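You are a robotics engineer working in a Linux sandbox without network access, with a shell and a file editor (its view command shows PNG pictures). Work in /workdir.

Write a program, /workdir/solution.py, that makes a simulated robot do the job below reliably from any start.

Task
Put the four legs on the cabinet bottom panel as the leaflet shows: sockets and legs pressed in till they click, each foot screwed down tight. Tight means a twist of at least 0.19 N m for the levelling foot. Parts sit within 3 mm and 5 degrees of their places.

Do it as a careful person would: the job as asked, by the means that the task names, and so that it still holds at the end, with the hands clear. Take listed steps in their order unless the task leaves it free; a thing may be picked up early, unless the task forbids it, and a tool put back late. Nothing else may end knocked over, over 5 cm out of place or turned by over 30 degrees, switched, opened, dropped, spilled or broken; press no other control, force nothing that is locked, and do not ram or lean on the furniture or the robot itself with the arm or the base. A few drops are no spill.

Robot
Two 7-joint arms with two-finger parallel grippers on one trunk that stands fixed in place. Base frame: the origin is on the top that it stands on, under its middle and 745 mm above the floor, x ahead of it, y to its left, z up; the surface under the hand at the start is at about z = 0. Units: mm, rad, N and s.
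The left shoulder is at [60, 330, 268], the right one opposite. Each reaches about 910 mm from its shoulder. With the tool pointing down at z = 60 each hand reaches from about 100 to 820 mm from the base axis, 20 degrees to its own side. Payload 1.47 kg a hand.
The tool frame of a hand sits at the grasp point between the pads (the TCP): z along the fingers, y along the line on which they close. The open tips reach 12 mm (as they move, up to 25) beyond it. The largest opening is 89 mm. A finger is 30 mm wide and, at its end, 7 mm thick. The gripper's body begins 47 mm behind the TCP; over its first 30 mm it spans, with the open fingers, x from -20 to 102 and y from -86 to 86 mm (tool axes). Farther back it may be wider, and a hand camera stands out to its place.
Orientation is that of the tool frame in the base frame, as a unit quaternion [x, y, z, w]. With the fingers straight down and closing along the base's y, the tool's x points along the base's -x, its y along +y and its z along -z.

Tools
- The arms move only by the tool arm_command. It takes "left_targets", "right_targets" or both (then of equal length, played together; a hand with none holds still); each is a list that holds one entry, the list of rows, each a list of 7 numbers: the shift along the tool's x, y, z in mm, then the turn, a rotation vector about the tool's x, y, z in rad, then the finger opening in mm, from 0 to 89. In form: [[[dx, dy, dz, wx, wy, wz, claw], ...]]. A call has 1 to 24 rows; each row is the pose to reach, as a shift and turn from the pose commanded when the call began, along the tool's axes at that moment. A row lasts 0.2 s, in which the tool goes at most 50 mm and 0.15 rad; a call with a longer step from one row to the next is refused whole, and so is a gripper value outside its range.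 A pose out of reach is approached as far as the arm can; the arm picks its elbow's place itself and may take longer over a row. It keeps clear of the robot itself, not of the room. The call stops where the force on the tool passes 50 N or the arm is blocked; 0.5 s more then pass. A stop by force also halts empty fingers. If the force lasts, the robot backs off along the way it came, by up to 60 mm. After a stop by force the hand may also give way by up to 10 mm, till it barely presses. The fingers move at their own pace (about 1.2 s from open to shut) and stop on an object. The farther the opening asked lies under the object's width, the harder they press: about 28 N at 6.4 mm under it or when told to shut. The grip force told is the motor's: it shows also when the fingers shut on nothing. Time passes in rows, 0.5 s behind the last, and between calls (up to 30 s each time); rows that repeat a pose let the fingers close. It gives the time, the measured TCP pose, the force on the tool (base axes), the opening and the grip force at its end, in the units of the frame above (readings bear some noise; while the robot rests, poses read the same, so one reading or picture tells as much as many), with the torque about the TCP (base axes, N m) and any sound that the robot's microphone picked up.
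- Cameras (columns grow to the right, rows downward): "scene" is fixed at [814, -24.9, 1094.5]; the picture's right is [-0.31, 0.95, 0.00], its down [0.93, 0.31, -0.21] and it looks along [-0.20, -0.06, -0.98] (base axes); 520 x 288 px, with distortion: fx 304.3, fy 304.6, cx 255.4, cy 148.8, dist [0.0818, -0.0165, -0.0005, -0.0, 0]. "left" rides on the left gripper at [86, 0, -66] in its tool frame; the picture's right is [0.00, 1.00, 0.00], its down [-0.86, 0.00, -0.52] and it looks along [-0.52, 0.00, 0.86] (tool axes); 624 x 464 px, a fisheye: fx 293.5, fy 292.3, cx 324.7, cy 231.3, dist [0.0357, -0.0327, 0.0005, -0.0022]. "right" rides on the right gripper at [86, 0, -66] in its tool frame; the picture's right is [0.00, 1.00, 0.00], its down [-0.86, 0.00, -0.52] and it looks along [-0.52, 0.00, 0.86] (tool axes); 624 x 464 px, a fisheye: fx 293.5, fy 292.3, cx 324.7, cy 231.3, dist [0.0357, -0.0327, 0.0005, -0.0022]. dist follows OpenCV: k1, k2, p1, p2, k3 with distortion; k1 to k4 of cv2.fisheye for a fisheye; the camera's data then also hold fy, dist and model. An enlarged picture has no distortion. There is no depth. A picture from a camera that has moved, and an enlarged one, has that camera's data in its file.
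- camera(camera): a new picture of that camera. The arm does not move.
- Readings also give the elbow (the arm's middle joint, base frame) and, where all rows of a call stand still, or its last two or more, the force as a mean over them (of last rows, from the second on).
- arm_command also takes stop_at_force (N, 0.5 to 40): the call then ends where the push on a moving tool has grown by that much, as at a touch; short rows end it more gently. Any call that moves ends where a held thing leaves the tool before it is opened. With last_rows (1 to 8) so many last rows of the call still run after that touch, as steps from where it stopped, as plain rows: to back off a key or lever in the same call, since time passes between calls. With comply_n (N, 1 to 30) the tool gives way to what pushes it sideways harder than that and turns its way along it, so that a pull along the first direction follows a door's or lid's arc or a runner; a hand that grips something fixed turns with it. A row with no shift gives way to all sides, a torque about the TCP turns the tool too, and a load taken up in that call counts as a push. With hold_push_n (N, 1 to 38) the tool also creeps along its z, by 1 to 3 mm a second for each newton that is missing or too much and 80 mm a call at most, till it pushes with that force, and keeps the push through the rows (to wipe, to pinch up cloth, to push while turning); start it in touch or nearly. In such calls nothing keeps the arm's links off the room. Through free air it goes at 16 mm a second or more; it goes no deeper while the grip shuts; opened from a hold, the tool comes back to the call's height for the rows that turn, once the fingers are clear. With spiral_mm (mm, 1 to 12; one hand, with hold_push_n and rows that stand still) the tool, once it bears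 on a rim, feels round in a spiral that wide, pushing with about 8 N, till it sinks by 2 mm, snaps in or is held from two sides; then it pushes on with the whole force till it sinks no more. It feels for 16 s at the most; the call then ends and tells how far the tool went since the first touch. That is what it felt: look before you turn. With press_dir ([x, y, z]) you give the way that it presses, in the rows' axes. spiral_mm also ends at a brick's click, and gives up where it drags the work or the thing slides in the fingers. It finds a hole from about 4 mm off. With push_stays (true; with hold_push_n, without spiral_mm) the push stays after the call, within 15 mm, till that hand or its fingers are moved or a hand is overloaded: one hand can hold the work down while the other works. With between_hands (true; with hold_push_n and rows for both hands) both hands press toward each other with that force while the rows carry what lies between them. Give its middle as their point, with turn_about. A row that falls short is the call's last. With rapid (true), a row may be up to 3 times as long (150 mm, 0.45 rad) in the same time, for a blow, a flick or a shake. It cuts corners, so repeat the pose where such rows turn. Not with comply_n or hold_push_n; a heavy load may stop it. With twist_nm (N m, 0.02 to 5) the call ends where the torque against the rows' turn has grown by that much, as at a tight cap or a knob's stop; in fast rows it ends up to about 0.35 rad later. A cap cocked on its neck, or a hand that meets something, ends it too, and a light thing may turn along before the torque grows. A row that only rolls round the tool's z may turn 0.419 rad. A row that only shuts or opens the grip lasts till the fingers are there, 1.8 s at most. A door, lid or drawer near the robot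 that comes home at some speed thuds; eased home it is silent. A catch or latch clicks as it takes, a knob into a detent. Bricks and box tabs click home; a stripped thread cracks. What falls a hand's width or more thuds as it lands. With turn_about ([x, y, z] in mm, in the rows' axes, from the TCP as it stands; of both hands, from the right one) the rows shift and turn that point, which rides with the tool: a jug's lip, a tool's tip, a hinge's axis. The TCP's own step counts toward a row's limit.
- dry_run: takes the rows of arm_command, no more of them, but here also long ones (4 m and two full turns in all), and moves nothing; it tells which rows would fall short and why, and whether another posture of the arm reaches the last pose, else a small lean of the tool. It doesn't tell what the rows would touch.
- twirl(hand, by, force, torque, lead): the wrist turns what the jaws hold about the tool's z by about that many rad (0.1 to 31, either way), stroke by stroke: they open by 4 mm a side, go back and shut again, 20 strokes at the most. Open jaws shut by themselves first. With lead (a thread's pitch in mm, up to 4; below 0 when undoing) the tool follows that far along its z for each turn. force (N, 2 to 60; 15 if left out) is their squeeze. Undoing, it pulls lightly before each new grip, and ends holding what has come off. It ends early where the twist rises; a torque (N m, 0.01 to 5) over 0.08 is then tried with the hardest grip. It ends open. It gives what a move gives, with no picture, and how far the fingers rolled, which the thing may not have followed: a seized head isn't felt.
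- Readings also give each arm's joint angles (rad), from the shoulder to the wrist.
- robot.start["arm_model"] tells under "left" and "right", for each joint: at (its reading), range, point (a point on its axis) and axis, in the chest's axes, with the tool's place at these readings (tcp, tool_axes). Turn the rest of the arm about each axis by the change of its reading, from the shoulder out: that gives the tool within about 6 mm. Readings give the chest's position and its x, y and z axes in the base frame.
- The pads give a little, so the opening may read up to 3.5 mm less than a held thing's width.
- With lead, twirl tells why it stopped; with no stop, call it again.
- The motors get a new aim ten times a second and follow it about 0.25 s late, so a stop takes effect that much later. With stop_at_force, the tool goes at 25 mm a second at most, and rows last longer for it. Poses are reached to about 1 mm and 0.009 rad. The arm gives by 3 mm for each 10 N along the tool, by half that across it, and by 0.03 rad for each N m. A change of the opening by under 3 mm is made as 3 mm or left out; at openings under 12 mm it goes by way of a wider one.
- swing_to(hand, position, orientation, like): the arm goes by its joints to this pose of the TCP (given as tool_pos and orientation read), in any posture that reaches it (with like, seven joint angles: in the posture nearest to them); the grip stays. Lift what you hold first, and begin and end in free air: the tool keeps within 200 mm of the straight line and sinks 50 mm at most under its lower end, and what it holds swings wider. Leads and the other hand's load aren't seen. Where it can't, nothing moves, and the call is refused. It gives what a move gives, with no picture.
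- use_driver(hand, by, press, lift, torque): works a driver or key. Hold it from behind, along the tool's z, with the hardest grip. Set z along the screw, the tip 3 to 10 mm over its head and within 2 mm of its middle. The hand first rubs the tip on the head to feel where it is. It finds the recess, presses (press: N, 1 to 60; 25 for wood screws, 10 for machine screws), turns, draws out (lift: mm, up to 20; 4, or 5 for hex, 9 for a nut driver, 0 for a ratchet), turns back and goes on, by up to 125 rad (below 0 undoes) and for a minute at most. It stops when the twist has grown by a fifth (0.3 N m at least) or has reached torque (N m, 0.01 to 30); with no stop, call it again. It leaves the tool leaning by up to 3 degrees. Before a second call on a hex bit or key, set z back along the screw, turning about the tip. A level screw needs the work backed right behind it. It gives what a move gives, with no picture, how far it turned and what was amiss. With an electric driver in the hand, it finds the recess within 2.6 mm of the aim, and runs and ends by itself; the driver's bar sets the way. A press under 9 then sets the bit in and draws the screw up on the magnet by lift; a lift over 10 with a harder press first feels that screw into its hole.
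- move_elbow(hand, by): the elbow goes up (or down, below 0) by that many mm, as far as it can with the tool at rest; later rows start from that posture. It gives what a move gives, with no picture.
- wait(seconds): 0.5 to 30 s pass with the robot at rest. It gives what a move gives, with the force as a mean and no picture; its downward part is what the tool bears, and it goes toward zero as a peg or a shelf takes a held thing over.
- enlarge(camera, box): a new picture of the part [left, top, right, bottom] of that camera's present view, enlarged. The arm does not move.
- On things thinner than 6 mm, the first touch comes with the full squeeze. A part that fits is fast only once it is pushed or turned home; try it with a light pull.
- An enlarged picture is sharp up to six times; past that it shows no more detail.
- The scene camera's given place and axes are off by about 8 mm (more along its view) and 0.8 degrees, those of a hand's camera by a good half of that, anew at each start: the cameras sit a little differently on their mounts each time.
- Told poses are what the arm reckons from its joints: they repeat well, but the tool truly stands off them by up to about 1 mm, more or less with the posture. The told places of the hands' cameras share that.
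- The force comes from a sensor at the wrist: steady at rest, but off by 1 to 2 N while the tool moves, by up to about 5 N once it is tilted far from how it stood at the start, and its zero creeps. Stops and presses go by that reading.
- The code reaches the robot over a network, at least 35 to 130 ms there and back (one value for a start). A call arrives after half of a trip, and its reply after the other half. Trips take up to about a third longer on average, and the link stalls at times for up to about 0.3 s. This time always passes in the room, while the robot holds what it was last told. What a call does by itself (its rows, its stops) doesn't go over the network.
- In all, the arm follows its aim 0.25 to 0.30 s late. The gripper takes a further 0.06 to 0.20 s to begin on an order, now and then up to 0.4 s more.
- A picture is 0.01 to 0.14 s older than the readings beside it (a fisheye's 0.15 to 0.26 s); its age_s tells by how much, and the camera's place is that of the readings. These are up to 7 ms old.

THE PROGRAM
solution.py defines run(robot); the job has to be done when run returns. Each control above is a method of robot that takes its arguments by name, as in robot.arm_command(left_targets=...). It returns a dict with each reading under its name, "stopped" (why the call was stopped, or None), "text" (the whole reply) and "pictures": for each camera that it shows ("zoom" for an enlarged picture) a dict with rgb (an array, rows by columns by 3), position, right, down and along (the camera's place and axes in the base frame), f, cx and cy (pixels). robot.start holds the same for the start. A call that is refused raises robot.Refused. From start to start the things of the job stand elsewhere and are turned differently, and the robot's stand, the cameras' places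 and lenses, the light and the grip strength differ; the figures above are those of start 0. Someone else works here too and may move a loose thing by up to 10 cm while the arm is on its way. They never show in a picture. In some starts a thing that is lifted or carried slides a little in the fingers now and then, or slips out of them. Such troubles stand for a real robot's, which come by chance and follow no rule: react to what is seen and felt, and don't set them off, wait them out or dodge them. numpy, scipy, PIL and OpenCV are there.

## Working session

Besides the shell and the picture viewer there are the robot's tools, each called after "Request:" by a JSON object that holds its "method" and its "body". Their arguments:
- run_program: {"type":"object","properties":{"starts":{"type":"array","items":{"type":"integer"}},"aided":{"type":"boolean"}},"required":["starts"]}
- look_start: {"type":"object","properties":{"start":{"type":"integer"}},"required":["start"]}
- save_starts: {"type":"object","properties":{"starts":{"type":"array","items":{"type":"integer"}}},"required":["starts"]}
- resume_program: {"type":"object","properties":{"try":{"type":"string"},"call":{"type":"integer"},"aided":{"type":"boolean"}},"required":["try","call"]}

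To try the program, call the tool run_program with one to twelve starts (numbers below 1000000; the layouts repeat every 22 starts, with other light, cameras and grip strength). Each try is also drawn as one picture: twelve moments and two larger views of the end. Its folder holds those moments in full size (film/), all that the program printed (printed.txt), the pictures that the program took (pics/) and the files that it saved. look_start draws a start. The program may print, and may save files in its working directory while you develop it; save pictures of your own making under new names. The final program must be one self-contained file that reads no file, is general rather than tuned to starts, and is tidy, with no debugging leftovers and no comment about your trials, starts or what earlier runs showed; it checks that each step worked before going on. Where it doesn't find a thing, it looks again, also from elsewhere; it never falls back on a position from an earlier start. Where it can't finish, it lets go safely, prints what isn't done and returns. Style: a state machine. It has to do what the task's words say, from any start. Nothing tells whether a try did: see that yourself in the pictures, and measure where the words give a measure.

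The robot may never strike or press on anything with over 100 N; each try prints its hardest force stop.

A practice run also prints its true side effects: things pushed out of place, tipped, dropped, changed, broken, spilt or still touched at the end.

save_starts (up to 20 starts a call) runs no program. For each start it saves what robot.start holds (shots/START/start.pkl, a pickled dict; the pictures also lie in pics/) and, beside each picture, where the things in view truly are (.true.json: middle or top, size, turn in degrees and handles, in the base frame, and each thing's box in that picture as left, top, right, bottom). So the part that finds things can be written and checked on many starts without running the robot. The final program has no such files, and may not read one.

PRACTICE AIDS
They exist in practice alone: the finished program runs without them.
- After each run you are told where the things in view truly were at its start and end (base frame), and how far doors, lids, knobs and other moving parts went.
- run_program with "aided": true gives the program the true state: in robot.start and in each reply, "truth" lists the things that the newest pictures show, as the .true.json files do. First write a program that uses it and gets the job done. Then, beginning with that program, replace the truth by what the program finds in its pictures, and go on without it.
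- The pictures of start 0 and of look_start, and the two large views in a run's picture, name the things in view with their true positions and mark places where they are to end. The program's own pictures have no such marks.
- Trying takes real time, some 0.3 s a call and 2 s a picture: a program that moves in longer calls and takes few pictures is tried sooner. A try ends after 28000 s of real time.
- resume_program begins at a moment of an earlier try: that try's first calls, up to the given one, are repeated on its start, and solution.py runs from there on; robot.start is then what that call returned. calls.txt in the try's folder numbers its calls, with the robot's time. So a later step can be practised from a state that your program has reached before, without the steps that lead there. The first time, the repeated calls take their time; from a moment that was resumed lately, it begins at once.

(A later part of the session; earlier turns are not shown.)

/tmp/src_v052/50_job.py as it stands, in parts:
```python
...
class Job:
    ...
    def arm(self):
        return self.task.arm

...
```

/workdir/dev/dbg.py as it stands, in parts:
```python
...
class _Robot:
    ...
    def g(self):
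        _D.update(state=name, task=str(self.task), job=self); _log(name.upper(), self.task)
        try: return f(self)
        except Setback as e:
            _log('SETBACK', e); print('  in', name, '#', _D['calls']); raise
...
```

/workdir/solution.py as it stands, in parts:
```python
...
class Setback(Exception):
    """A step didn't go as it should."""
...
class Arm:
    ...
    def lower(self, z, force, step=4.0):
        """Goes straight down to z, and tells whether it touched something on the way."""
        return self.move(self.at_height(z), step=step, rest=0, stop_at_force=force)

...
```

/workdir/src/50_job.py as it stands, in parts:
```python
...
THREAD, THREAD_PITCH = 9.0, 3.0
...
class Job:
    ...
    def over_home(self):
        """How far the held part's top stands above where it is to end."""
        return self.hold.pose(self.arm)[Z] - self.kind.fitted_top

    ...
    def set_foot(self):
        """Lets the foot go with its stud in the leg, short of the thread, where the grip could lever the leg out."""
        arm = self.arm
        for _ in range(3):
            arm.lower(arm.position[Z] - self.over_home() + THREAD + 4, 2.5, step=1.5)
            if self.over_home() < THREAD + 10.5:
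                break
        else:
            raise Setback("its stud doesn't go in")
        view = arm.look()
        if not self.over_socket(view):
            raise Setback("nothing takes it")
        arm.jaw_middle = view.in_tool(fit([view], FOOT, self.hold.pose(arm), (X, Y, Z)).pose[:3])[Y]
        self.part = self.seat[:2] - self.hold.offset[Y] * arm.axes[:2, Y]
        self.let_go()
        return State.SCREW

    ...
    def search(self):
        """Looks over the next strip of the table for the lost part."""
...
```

```bash
cd /workdir; cat > /tmp/s13.py <<'E'
import re,os,collections
import numpy as np
np.set_printoptions(precision=2,suppress=True,linewidth=220)
A=[]
for run in sorted(os.listdir('runs')):
    if run<'050' or not os.path.exists(f'runs/{run}/log.txt'): continue
    T=open(f'runs/{run}/log.txt').read()
    for b in re.split(r'\n(?=[A-Z_]+ the)',T):
        if not b.startswith('TIGHTEN'): continue
        L=b.split('\n'); seen=None; rolls=[]; grip=None; pop=None; true=None; ph='pre'
        for l in L:
            m=re.search(r"locate \['FOOT'\] \[([^]]*)\]",l)
            if m: seen=np.array(m[1].split(),float)
            m=re.search(r"\('cabinet leg', (\[[^]]*\])",l)
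            if m: true=np.array(eval(m[1]))
            m=re.search(r"#(\d+) [\d.]+ ([lr]) n(\d+) \[([^]]*)\].*-> (\[[^]]*\]) tilt\[([^]]*)\] F(\[[^]]*\]) T(\[[^]]*\]) g([\d.]+)",l)
            if not m: continue
            row=np.array(m[4].split(),float); d=dict(c=int(m[1]),p=np.array(eval(m[5])),tilt=np.array(m[6].split(),float),F=np.array(eval(m[7])),T=np.array(eval(m[8])),g=float(m[9]))
            if row[6]==57: free=d
            if row[6]==0 and row[5]==0 and grip is None: grip=d; ph='grip'
            elif row[6]==0 and row[5]>0: rolls.append(d); ph='roll%d'%len(rolls)
            elif grip is not None and row[6]>70: ph='open'
            if 'HEARD' in l and 'pop' in l.split('HEARD')[1] and pop is None: pop=ph
        if grip is None or seen is None: continue
        A.append(dict(run=run,task=L[0][12:],seen=seen,true=true,grip=grip,free=free,rolls=rolls,pop=pop))
print(len(A))
for a in A:
    if a['pop']:
        r=a['rolls']; prev=r[-2] if len(r)>1 else a['grip']
        print(a['run'],a['task'][:10],a['pop'],'miss',(a['seen']-a['grip']['p'])[:2],'tilt',a['grip']['tilt'],'dF',prev['F']-a['free']['F'],'dT',prev['T']-a['free']['T'],'g',a['grip']['g'])
n=np.array([len(a['rolls']) for a in A if not a['pop']]); print('rolls no pop',np.bincount(n))
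for name,f in dict(mx=lambda a:abs(a['seen'][0]-a['grip']['p'][0]),my=lambda a:abs(a['seen'][1]-a['grip']['p'][1]),tilt=lambda a:np.abs(a['grip']['tilt']).max(),g=lambda a:a['grip']['g'],z=lambda a:a['grip']['p'][2]-a['seen'][2]).items():
    print(name,'pop',np.percentile([f(a) for a in A if a['pop']],[10,50,90]),'ok',np.percentile([f(a) for a in A if not a['pop']],[10,50,90]))
import pickle; pickle.dump(A,open('/tmp/A.pkl','wb'))
E
python3 /tmp/s13.py
```

```text
156
050_start47 near left  roll1 miss [-0.4 -1. ] tilt [ 2. -4.] dF [ 0.  -0.1  0. ] dT [-0.02 -0.03  0.  ] g 55.6
050_start47 near right roll1 miss [ 0.13 -0.62] tilt [2. 6.] dF [1.3 2.6 0. ] dT [-0.01 -0.01 -0.05] g 55.3
050_start50 far right  roll3 miss [ 0.48 -1.05] tilt [ 2. -2.] dF [0.2 0.  0.2] dT [0.01 0.01 0.16] g 55.6
050_start50 near right roll7 miss [ 0.05 -0.94] tilt [ 6. -2.] dF [ 0.2 -0.2  0.2] dT [-0.02  0.02  0.03] g 55.2
056_start23 far left f grip miss [0.66 0.47] tilt [0. 6.] dF [ 0.4 -0.3  0. ] dT [-0.05 -0.01  0.  ] g 55.3
056_start23 near left  roll1 miss [ 0.36 -0.15] tilt [-2. -2.] dF [0.  0.3 0.3] dT [-0.04 -0.01 -0.01] g 55.6
056_start23 far right  grip miss [-0.09 -0.45] tilt [-4.  6.] dF [ 0.  -0.2  0.1] dT [ 0.02  0.05 -0.01] g 55.6
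058_start100 near right roll2 miss [ 0.05 -0.22] tilt [4. 4.] dF [1.6 3.  0.1] dT [-0.05  0.08  0.14] g 55.6
058_start106 near left  roll5 miss [-0.03  0.07] tilt [-2.  6.] dF [-1.   3.3  0.3] dT [-0.04 -0.03  0.24] g 55.6
059_start102 near right grip miss [ 0.39 -0.23] tilt [-2.  2.] dF [ 0.  -0.2 -0.1] dT [-0.01 -0.03 -0.01] g 55.4
059_start50 near right roll3 miss [ 0.73 -0.93] tilt [-2.  2.] dF [-0.2 -0.2  0.1] dT [-0.03  0.01  0.19] g 55.6
060_start100 far right  grip miss [-0.14 -0.55] tilt [ 0. -2.] dF [-0.3  0.7  0. ] dT [-0.11 -0.05  0.  ] g 55.6
060_start102 far right  roll5 miss [-0.41 -0.09] tilt [-2.  2.] dF [0.2 0.4 0.6] dT [-0.03  0.    0.04] g 55.4
060_start102 far right  roll7 miss [-0.2  -0.03] tilt [-2. -4.] dF [0.3 0.3 0.1] dT [-0.01  0.01  0.2 ] g 55.1
060_start102 near right roll7 miss [0.11 0.46] tilt [2. 6.] dF [-0.1  0.2 -0.1] dT [ 0.   -0.04  0.03] g 55.4
060_start102 near right roll5 miss [-0.15 -0.06] tilt [ 4. -6.] dF [0.3 0.9 0.1] dT [-0.05 -0.01  0.04] g 55.4
060_start43 near left  roll4 miss [ 0.39 -0.74] tilt [6. 0.] dF [-0.5 -0.6  0.2] dT [ 0.04 -0.05  0.23] g 55.8
060_start43 near right roll1 miss [0.34 0.17] tilt [10.  0.] dF [ 0.2 -0.2  0.2] dT [0.02 0.04 0.  ] g 55.8
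060_start50 far left f roll3 miss [-0.27 -0.29] tilt [-10.   4.] dF [-0.2 -0.2  0.3] dT [0.01 0.01 0.12] g 55.6
060_start50 near right roll8 miss [-0.07 -0.71] tilt [ 8. -2.] dF [-0.5  0.   0.2] dT [-0.01  0.01  0.12] g 55.6
rolls no pop [ 0  2  6 26 39 27 17  0  2  1  2  4  3  0  0  1  6]
mx pop [0.05 0.24 0.5 ] ok [0.06 0.26 0.6 ]
my pop [0.07 0.45 0.95] ok [0.06 0.29 0.71]
tilt pop [2.  6.  8.2] ok [0. 3. 6.]
g pop [55.29 55.6  55.62] ok [55.1 55.6 55.8]
z pop [-1.32 -0.54 -0.23] ok [-1.19 -0.58  0.13]
```

```bash
cd /workdir; for r in runs/05[0-9]_* runs/060_*; do [ -f $r/log.txt ] && awk -v r=$r '/HEARD/{h=$0; sub(/.*HEARD /,"",h); match($0,/#[0-9]+/); n=substr($0,RSTART+1,RLENGTH-1); if (h~/pop/||p){printf "%s #%s %s; ", (p?"":"\n" r), n, h; p=(h!~/snap$/)}}' $r/log.txt; done; echo; ls dev; grep -rn "use_driver\|twirl" dev/*.py | head
```

```text
runs/050_start47 #385 pop;  #386 snap; 
runs/050_start47 #564 pop;  #565 snap; 
runs/050_start49 #288 pop;  #289 snap; 
runs/050_start50 #447 pop;  #448 snap; 
runs/050_start50 #532 pop;  #533 snap; 
runs/056_start23 #543 pop;  #544 snap; 
runs/056_start23 #693 pop;  #694 snap; 
runs/056_start23 #781 pop;  #782 snap; 
runs/058_start100 #566 pop;  #567 snap; 
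runs/058_start106 #388 pop;  #389 snap; 
runs/058_start62 #548 pop;  #549 snap; 
runs/059_start102 #525 pop;  #526 snap; 
runs/059_start50 #556 pop;  #557 snap; 
runs/060_start100 #447 pop;  #448 snap; 
runs/060_start102 #458 pop;  #459 snap; 
runs/060_start102 #485 pop;  #486 snap; 
runs/060_start102 #579 pop;  #580 snap; 
runs/060_start102 #594 pop;  #595 snap; 
runs/060_start43 #389 pop;  #390 snap; 
runs/060_start43 #606 pop;  #607 snap; 
runs/060_start50 #312 pop;  #313 snap; 
runs/060_start50 #596 pop;  #597 snap; 
ba0.py
base.py
build.sh
cal.pkl
dbg.py
drop.py
drop_s.py
geo.py
js.sh
kin.py
lg.sh
mont.py
py.sh
rec.sh
short.sh
st.py
t_head.py
tune.py
util.py
vt.py
```

```bash
cd /workdir; python3 - <<'E'
p='src/50_job.py'; s=open(p).read()
old='''        for _ in range(3):
            arm.lower(arm.position[Z] - self.over_home() + THREAD + 4, 2.5, step=1.5)
            if self.over_home() < THREAD + 10.5:
                break
        else:
            raise Setback("its stud doesn't go in")
'''
new='''        for _ in range(3):
            if self.over_home() > THREAD + 10:
                arm.lower(arm.position[Z] - self.over_home() + THREAD + 4, 2.5, step=1.5)
        if self.over_home() > THREAD + 12:
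            raise Setback("its stud doesn't go in")
'''
assert old in s; open(p,'w').write(s.replace(old,new))
E
cat src/30_vision.py; dev/build.sh final; awk 'length>120' solution.py; wc solution.py
```

```text
# ---------------------------------------------------------------- seeing

CAMERA_IN_TOOL = np.array([86.0, 0.0, -66.0])
CAMERA_AXES_IN_TOOL = np.array([[0.0, 1.0, 0.0], [-0.8562, 0.0, -0.5167], [-0.5167, 0.0, 0.8562]])


class View:
    """A picture of a hand camera. mount is that camera's shift and turn off its told place."""

    def __init__(self, picture, mount, gap):
        u, _, vt = np.linalg.svd(np.array([picture["right"], picture["down"], picture["along"]], float))
        self.told_axes, self.told_origin = u @ vt, np.array(picture["position"], float)
        self.focal = np.array([picture["f"], picture["fy"]])
        self.centre = np.array([picture["cx"], picture["cy"]])
        self.dist = np.array(picture["dist"], float)
        self.gap = gap
        self.set_mount(mount)
        self.rgb = np.asarray(picture["rgb"], np.float32)
        soft = cv2.GaussianBlur(self.rgb, (0, 0), 0.7)
        soft /= np.percentile(soft, 90)
        self.channels = {"light": soft.mean(2), "wood": soft[..., 0] - soft[..., 2],
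                         "glow": cv2.GaussianBlur(soft.mean(2), (0, 0), 1.5) + 0.12,
                         "unknown": np.ones(soft.shape[:2], np.float32)}

    def set_mount(self, mount):
        self.origin = self.told_origin + mount[:3] @ self.told_axes
        self.axes = Rotation.from_rotvec(mount[3:]).as_matrix().T @ self.told_axes

    def project(self, points):
        ahead = (points - self.origin) @ self.axes.T
        off_axis = np.hypot(ahead[..., 0], ahead[..., 1]) + 1e-9
        angle = np.arctan2(off_axis, ahead[..., 2])
        bent = angle * np.polyval([*self.dist[::-1], 1.0], angle ** 2)
        return self.centre + self.focal * ahead[..., :2] * (bent / off_axis)[..., None]

    def in_tool(self, point):
        """A point in the tool's frame, reckoned from the camera alone, which repeats best."""
        return CAMERA_IN_TOOL + (point - self.told_origin) @ self.told_axes.T @ CAMERA_AXES_IN_TOOL

    def shows(self, points):
        """Which points lie in the picture, and neither behind a finger nor behind the gripper's body."""
        pixels = self.project(points)
        inside = (np.linalg.norm(pixels - self.centre, axis=-1) < 295) & (pixels[..., 1] > 4) & (pixels[..., 1] < 410)
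        eye = self.in_tool(self.origin)
        sight = self.in_tool(points) - eye + 1e-9
        for side in (1, -1):
            box = np.array([[-17, side * (self.gap / 2 - 0.5), -47], [17, side * (self.gap / 2 + 30), 26]])
            cuts = np.sort([(box[0] - eye) / sight, (box[1] - eye) / sight], 0)
            inside &= cuts[0].max(-1) > np.minimum(cuts[1].min(-1), 1.0)
        return inside

    def blank(self, shape, pose):
        """Leaves a known part, or the rim of a known board, out of all matching."""
        corners = np.round(self.project(pose[:3] + shape.points @ axes_of(pose).T)).astype(np.int32)
        if shape.bodies:
            lines = [cv2.convexHull(corners)]
            cv2.fillPoly(self.channels["unknown"], lines, 0)
        else:
            lines = np.split(corners, len(shape.parts))
        cv2.polylines(self.channels["unknown"], lines, True, 0, 4)

    def sample(self, channel, pixels, order=1):
        return ndimage.map_coordinates(self.channels[channel], [pixels[..., 1], pixels[..., 0]],
                                       order=order, mode="nearest")

    def outline(self, shape, pose):
        """The shape's edges in view: their rows, places in the base frame and normals in the picture."""
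        axes = axes_of(pose)
        rows = shape.edges(axes.T @ (self.origin - pose[:3]))
        points = pose[:3] + rows[:, :3] @ axes.T
        shown = self.shows(points)
        rows, points = rows[shown], points[shown]
        pixels = self.project(points)
        along = self.project(points + 0.1 * rows[:, 6:9] @ axes.T) - pixels
        across = self.project(points + 0.1 * rows[:, 3:6] @ axes.T) - pixels
        normals = along[:, ::-1] * [1, -1] / (np.linalg.norm(along, axis=1)[:, None] + 1e-12)
        normals *= np.where(np.sum(normals * across, 1) < 0, -1, 1)[:, None]
        return rows, points, normals, shown.mean()


FAINT_EDGE = 0.012   # the least change a pixel that counts as an edge


@dataclass
class Match:
    pose: np.ndarray
    share: float   # of the outline that lies on edges of the picture
    extent: float = 0.0   # how many of its points are in view

    @property
    def evidence(self):
        return (self.share - 0.3) * self.extent


def search(view, shape, pose, span, step=1.0, rises=(0.0,)):
    """The shift of a pose, within span and by one of the rises, at which the outline shows most clearly."""
    rows, points, normals, _ = view.outline(shape, pose)
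    if len(rows) < 12:
        return pose
    steps = np.arange(-span, span + 0.1, step)
    shifts = np.array([[dx, dy, dz] for dx in steps for dy in steps for dz in rises])
    pixels = view.project(points + shifts[:, None])
    slope = view.sample(shape.channel, pixels + normals) - view.sample(shape.channel, pixels - normals)
    slope = np.where(rows[:, 9] == EITHER, np.abs(slope), slope * rows[:, 9]) / view.sample("glow", pixels)
    score = (slope / (np.abs(slope) + 0.1)) @ rows[:, 11]
    return pose + np.r_[shifts[score.argmax()], 0, 0, 0]


def nearest_edges(view, channel, pixels, normals, change, reach):
    """How far along each normal the picture's nearest clear edge lies, and how strong it is."""
    offsets = np.arange(-reach - 1.0, reach + 1.01, 0.25)
    profile = view.sample(channel, pixels[:, None] + normals[:, None] * offsets[:, None], order=3)
    slope = np.gradient(profile, 0.25, axis=1) / view.sample("glow", pixels)[:, None]
    slope = np.where(change[:, None] == EITHER, np.abs(slope), slope * change[:, None])
    left, middle, right = slope[:, :-2], slope[:, 1:-1], slope[:, 2:]
    peaks = np.where((middle >= left) & (middle > right) & (middle > 0), middle, 0.0)
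    best = (np.sqrt(peaks) * np.exp(-0.5 * (offsets[1:-1] / (0.7 * reach)) ** 2)).argmax(1)
    pick = np.arange(len(best)), best
    bend = np.minimum(left[pick] - 2 * middle[pick] + right[pick], -1e-9)
    return offsets[1:-1][best] + np.clip(0.125 * (left[pick] - right[pick]) / bend, -0.2, 0.2), peaks[pick]


class Trace:
    """The picture's edges that lie nearest to a shape's outline."""

    def __init__(self, view, shape, pose, reach):
        rows, points, self.normals, in_view = view.outline(shape, pose)
        self.view, self.points, self.weights = view, rows[:, :3], rows[:, 11]
        self.usable = len(rows) >= 12 and in_view > 0.3
        if self.usable:
            pixels = view.project(points)
            offsets, self.strength = nearest_edges(view, shape.channel, pixels, self.normals, rows[:, 9], reach)
            self.found = pixels + self.normals * offsets[:, None]
            self.strength *= view.sample("unknown", self.found)
            self.trust = self.weights * np.clip(self.strength / (3 * FAINT_EDGE) - 0.2, 0, 1)

    def misses(self, pose):
        pixels = self.view.project(pose[:3] + self.points @ axes_of(pose).T)
        return np.sum((pixels - self.found) * self.normals, 1)

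    def share(self, pose):
        on_edge = (np.abs(self.misses(pose)) < 0.8) & (self.strength > FAINT_EDGE)
        return float(on_edge @ self.weights / self.weights.sum())


def fit(views, shape, pose, free=(X, Y), reaches=(2.5, 1.5, 1.5)):
    """Moves the free parts of a pose till the shape's outline lies on the edges of the pictures."""
    units = np.diag([1, 1, 1, 0.02, 0.02, 0.02])[list(free)]

    def misses_at(guess):
        return np.concatenate([trace.misses(guess) for trace in traces])

    for reach in reaches:
        traces = [trace for trace in (Trace(view, shape, pose, reach) for view in views) if trace.usable]
        if not traces:
            return Match(pose, 0.0)
        trust = np.concatenate([trace.trust for trace in traces])
        slopes = (np.array([misses_at(pose + 0.01 * unit) for unit in units]) - misses_at(pose)) / 0.01
        for _ in range(6):
            misses = misses_at(pose)
            weighted = slopes * trust / (1 + (misses / (0.3 * reach)) ** 2)
            pose = pose - np.linalg.solve(weighted @ slopes.T + 0.05 * np.eye(len(units)), weighted @ misses) @ units
    return Match(pose, np.mean([trace.share(pose) for trace in traces]), sum(trace.weights.sum() for trace in traces))


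def fit_turned(view, shape, pose, free, reaches=(2.5, 1.5, 1.5)):
    """A fit that also tries other yaws for a socket whose flange doesn't match."""
    def flange_share(match):
        trace = Trace(view, FLANGE, match.pose, 1.5)
        return trace.share(match.pose) if trace.usable else 0.0

    first = fit([view], shape, pose, free, reaches)
    if shape is not SOCKET or YAW not in free or flange_share(first) > 0.7:
        return first
    turns = np.outer(np.radians(np.arange(-84, 90, 12)), np.eye(6)[YAW])
    best = max((fit([view], shape, first.pose + yaw, free, reaches) for yaw in turns), key=flange_share)
    return best if flange_share(best) > max(0.7, flange_share(first) + 0.2) else first


def locate(view, shape, pose, span, free=(X, Y), rises=(0.0,)):
    return fit_turned(view, shape, search(view, shape, pose, span, rises=rises), free)


def refit_held(view, shape, pose, free):
    """Where a held thing is now: it may have slid along the pads, or tipped between them."""
    free, reaches = (*free, Z), (3, 2, 1.5, 1.5)
    best = fit_turned(view, shape, pose, (*free, PITCH), reaches)
    if best.share < 0.62:
        for pitch in np.radians([0, -5, 5, -10, 10, -16, 16, -22, 22]):
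            tipped = pose + pitch * np.eye(6)[PITCH]
            start = search(view, shape, tipped, 8, 2.0, np.arange(-12.0, 5.0, 2.0))
            best = max(best, fit([view], shape, start, (*free, PITCH), reaches), key=lambda match: match.share)
    if abs(best.pose[PITCH] - pose[PITCH]) < 0.02:
        return fit([view], shape, np.r_[best.pose[:PITCH], pose[PITCH:]], free)
    return best


TABLE_X, TABLE_Y, MAP_STEP = (170.0, 830.0), (-800.0, 700.0), 3.0


def table_grid(z):
    xs, ys = np.meshgrid(np.arange(*TABLE_X, MAP_STEP), np.arange(*TABLE_Y, MAP_STEP), indexing="ij")
    return np.stack([xs, ys, np.full(xs.shape, z)], -1)


def fit_board(view, shape, rough):
    near = search(view, shape, rough, 21, 1.5, (-12, -8, -4, 0, 4, 8, 12))
    return fit([view], shape, near, (X, Y, Z, YAW), (6, 4, 2.5, 2))


def find_boards(view, shape, half, top):
    """The places, best first, where a rectangular board stands out from the table."""
    ground = table_grid(top)
    shown = view.shows(ground).astype(np.float32)
    plan = view.sample(shape.channel, view.project(ground)).astype(np.float32) * shown
    reach = np.ceil((np.hypot(*half) + 20) / MAP_STEP)
    grid = np.stack(np.meshgrid(*[np.arange(-reach, reach + 1) * MAP_STEP] * 2, indexing="ij"), -1)
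    best, best_yaw = np.full(plan.shape, -np.inf), np.zeros(plan.shape)
    for yaw in np.radians(np.arange(-45, 46, 3)):
        beyond = (np.abs(grid @ turn(UP, yaw)[:2, :2]) - half).max(-1)
        means = []
        for band in ((beyond > -15) & (beyond < 0), (beyond > 0) & (beyond < 15)):
            kernel = (band / band.sum()).astype(np.float32)
            cover = cv2.filter2D(shown, -1, kernel, borderType=cv2.BORDER_CONSTANT)
            means.append(cv2.filter2D(plan, -1, kernel, borderType=cv2.BORDER_CONSTANT) / (cover + 1e-3))
        score = np.where(cover > 0.6, (means[0] - means[1]) * np.sqrt(np.abs(cover)), -np.inf)
        best_yaw[score > best] = yaw
        best = np.maximum(best, score)
    matches = []
    for _ in range(3):
        peak = np.unravel_index(best.argmax(), best.shape)
        if best[peak] < 0.03:
            break
        matches.append(fit_board(view, shape, pose_at(*ground[peak], best_yaw[peak])))
        best[np.linalg.norm(ground - ground[peak], axis=-1) < 120] = -np.inf
    return sorted(matches, key=lambda match: -match.share)


def calibrate(views, rough):
    """The camera's mount and the panel's pose that explain the bare panel in all views, or None."""
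    traces = []
    for view in views:
        match = fit([view], BARE_PANEL, fit_board(view, BARE_PANEL, rough).pose, range(6))
        if match.share > 0.75:
            traces.append(Trace(view, BARE_PANEL, match.pose, 1.5))
    if len(traces) < 4:
        return None
    usual = np.array([4, 4, 6, 0.008, 0.008, 0.008])

    def misses(guess):
        panel = pose_at(*guess[6:8], PANEL_TOP, guess[8])
        for trace in traces:
            trace.view.set_mount(guess[:6])
        return np.concatenate([guess[:6] / usual] + [trace.misses(panel) * np.sqrt(trace.trust) for trace in traces])

    result = least_squares(misses, np.r_[np.zeros(6), rough[[X, Y, YAW]]], x_scale=np.r_[usual, 4, 4, 0.01],
                           loss="soft_l1", f_scale=0.3)
    if np.percentile(np.abs(misses(result.x)), 75) > 0.8:
        return None
    return result.x[:6], pose_at(*result.x[6:8], PANEL_TOP, result.x[8])


DIRECTIONS, MOST_SHIFT = 12, 60     # of edges that are told apart, and of an outline in pixels
LEAFLET_X, BRINK_X = 340.0, 695.0   # the open table lies between the leaflet and its far edge


def edge_windows(view):
    """For each direction and pixel, how clear the edges round it are."""
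    down, right = np.gradient(view.channels["light"]) / view.channels["glow"] * view.channels["unknown"]
    maps = []
    for angle in np.arange(DIRECTIONS) * np.pi / DIRECTIONS:
        across, along = np.cos(angle) * right + np.sin(angle) * down, np.cos(angle) * down - np.sin(angle) * right
        slope = np.maximum(np.abs(across) - 1.5 * np.abs(along), 0).astype(np.float32)
        clear = cv2.GaussianBlur(cv2.dilate(slope / (slope + 0.03), np.ones((3, 3))), (0, 0), 1.0)
        maps.append(np.pad(clear, MOST_SHIFT) - 0.25)
    return np.lib.stride_tricks.sliding_window_view(np.array(maps), (2 * MOST_SHIFT + 1,) * 2, (1, 2))[..., ::2, ::2]


def attitudes(spins, step):
    """Axes spread evenly over all the ways that a part can lie."""
    for tilt in np.linspace(0, np.pi, 2 * round(np.pi / 2 / step) + 1):
        for heading in np.linspace(0, 2 * np.pi, max(1, int(2 * np.pi * np.sin(tilt) / step)), endpoint=False):
            for spin in 0.1 + np.arange(spins) * np.pi / spins:
                yield Rotation.from_euler("ZXZ", [heading, tilt, spin]).as_matrix()


def middle_of(shape, pose):
    return pose[:3] + axes_of(pose)[:, Z] * shape.points[:, Z].min() / 2


def guess_loose(views, shape, spins, spots, span):
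    """The rough poses, best first, in which a part might lie within span of one of the spots."""
    windows = [edge_windows(view) for view in views]
    steps = np.arange(-span, span + 1, 2.5)
    shifts = np.stack(np.meshgrid(steps, steps, np.arange(0.0, 31.0, 6.0)), -1).reshape(-1, 3)
    half_length = -shape.points[:, Z].min() / 2
    guesses = []
    for spot in spots:
        middle = np.r_[spot[:2], half_length]
        moves = [view.project(middle + shifts) - view.project(middle) for view in views]
        moves = np.clip(np.round((np.array(moves) + MOST_SHIFT) / 2), 0, MOST_SHIFT).astype(int)
        for axes in attitudes(spins, min(0.3, 10 / half_length)):
            pose = pose_of(np.r_[spot[:2] + half_length * axes[:2, Z], -(shape.points @ axes[Z]).min()], axes)
            score = np.zeros(len(shifts))
            for view, window, move in zip(views, windows, moves):
                rows, points, normals, _ = view.outline(shape, pose)
                u, v = np.round(view.project(points)).astype(int).T
                direction = np.round(np.arctan2(normals[:, 1], normals[:, 0]) * DIRECTIONS / np.pi).astype(int)
                score += np.tensordot(rows[:, 11], window[direction % DIRECTIONS, v, u], 1)[move[:, 1], move[:, 0]]
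            guesses.append((score.max(), pose + np.r_[shifts[score.argmax()], 0, 0, 0]))
    chosen = []
    for _, pose in sorted(guesses, key=lambda guess: -guess[0]):
        if len(chosen) < 14 + 2 * len(spots) and sum(apart(pose, other) < 30 for other in chosen) < 10:
            chosen.append(pose)
    return chosen


def fit_loose(views, shape, guesses):
    """The matches, best first, to which rough poses of a fallen part lead."""
    matches = [fit(views, shape, pose, range(6), (4, 3, 2, 1.5)) for pose in guesses]
    return sorted((match for match in matches if LEAFLET_X < middle_of(shape, match.pose)[X] < BRINK_X),
                  key=lambda match: -match.evidence)


 1367  7184 61917 solution.py
```

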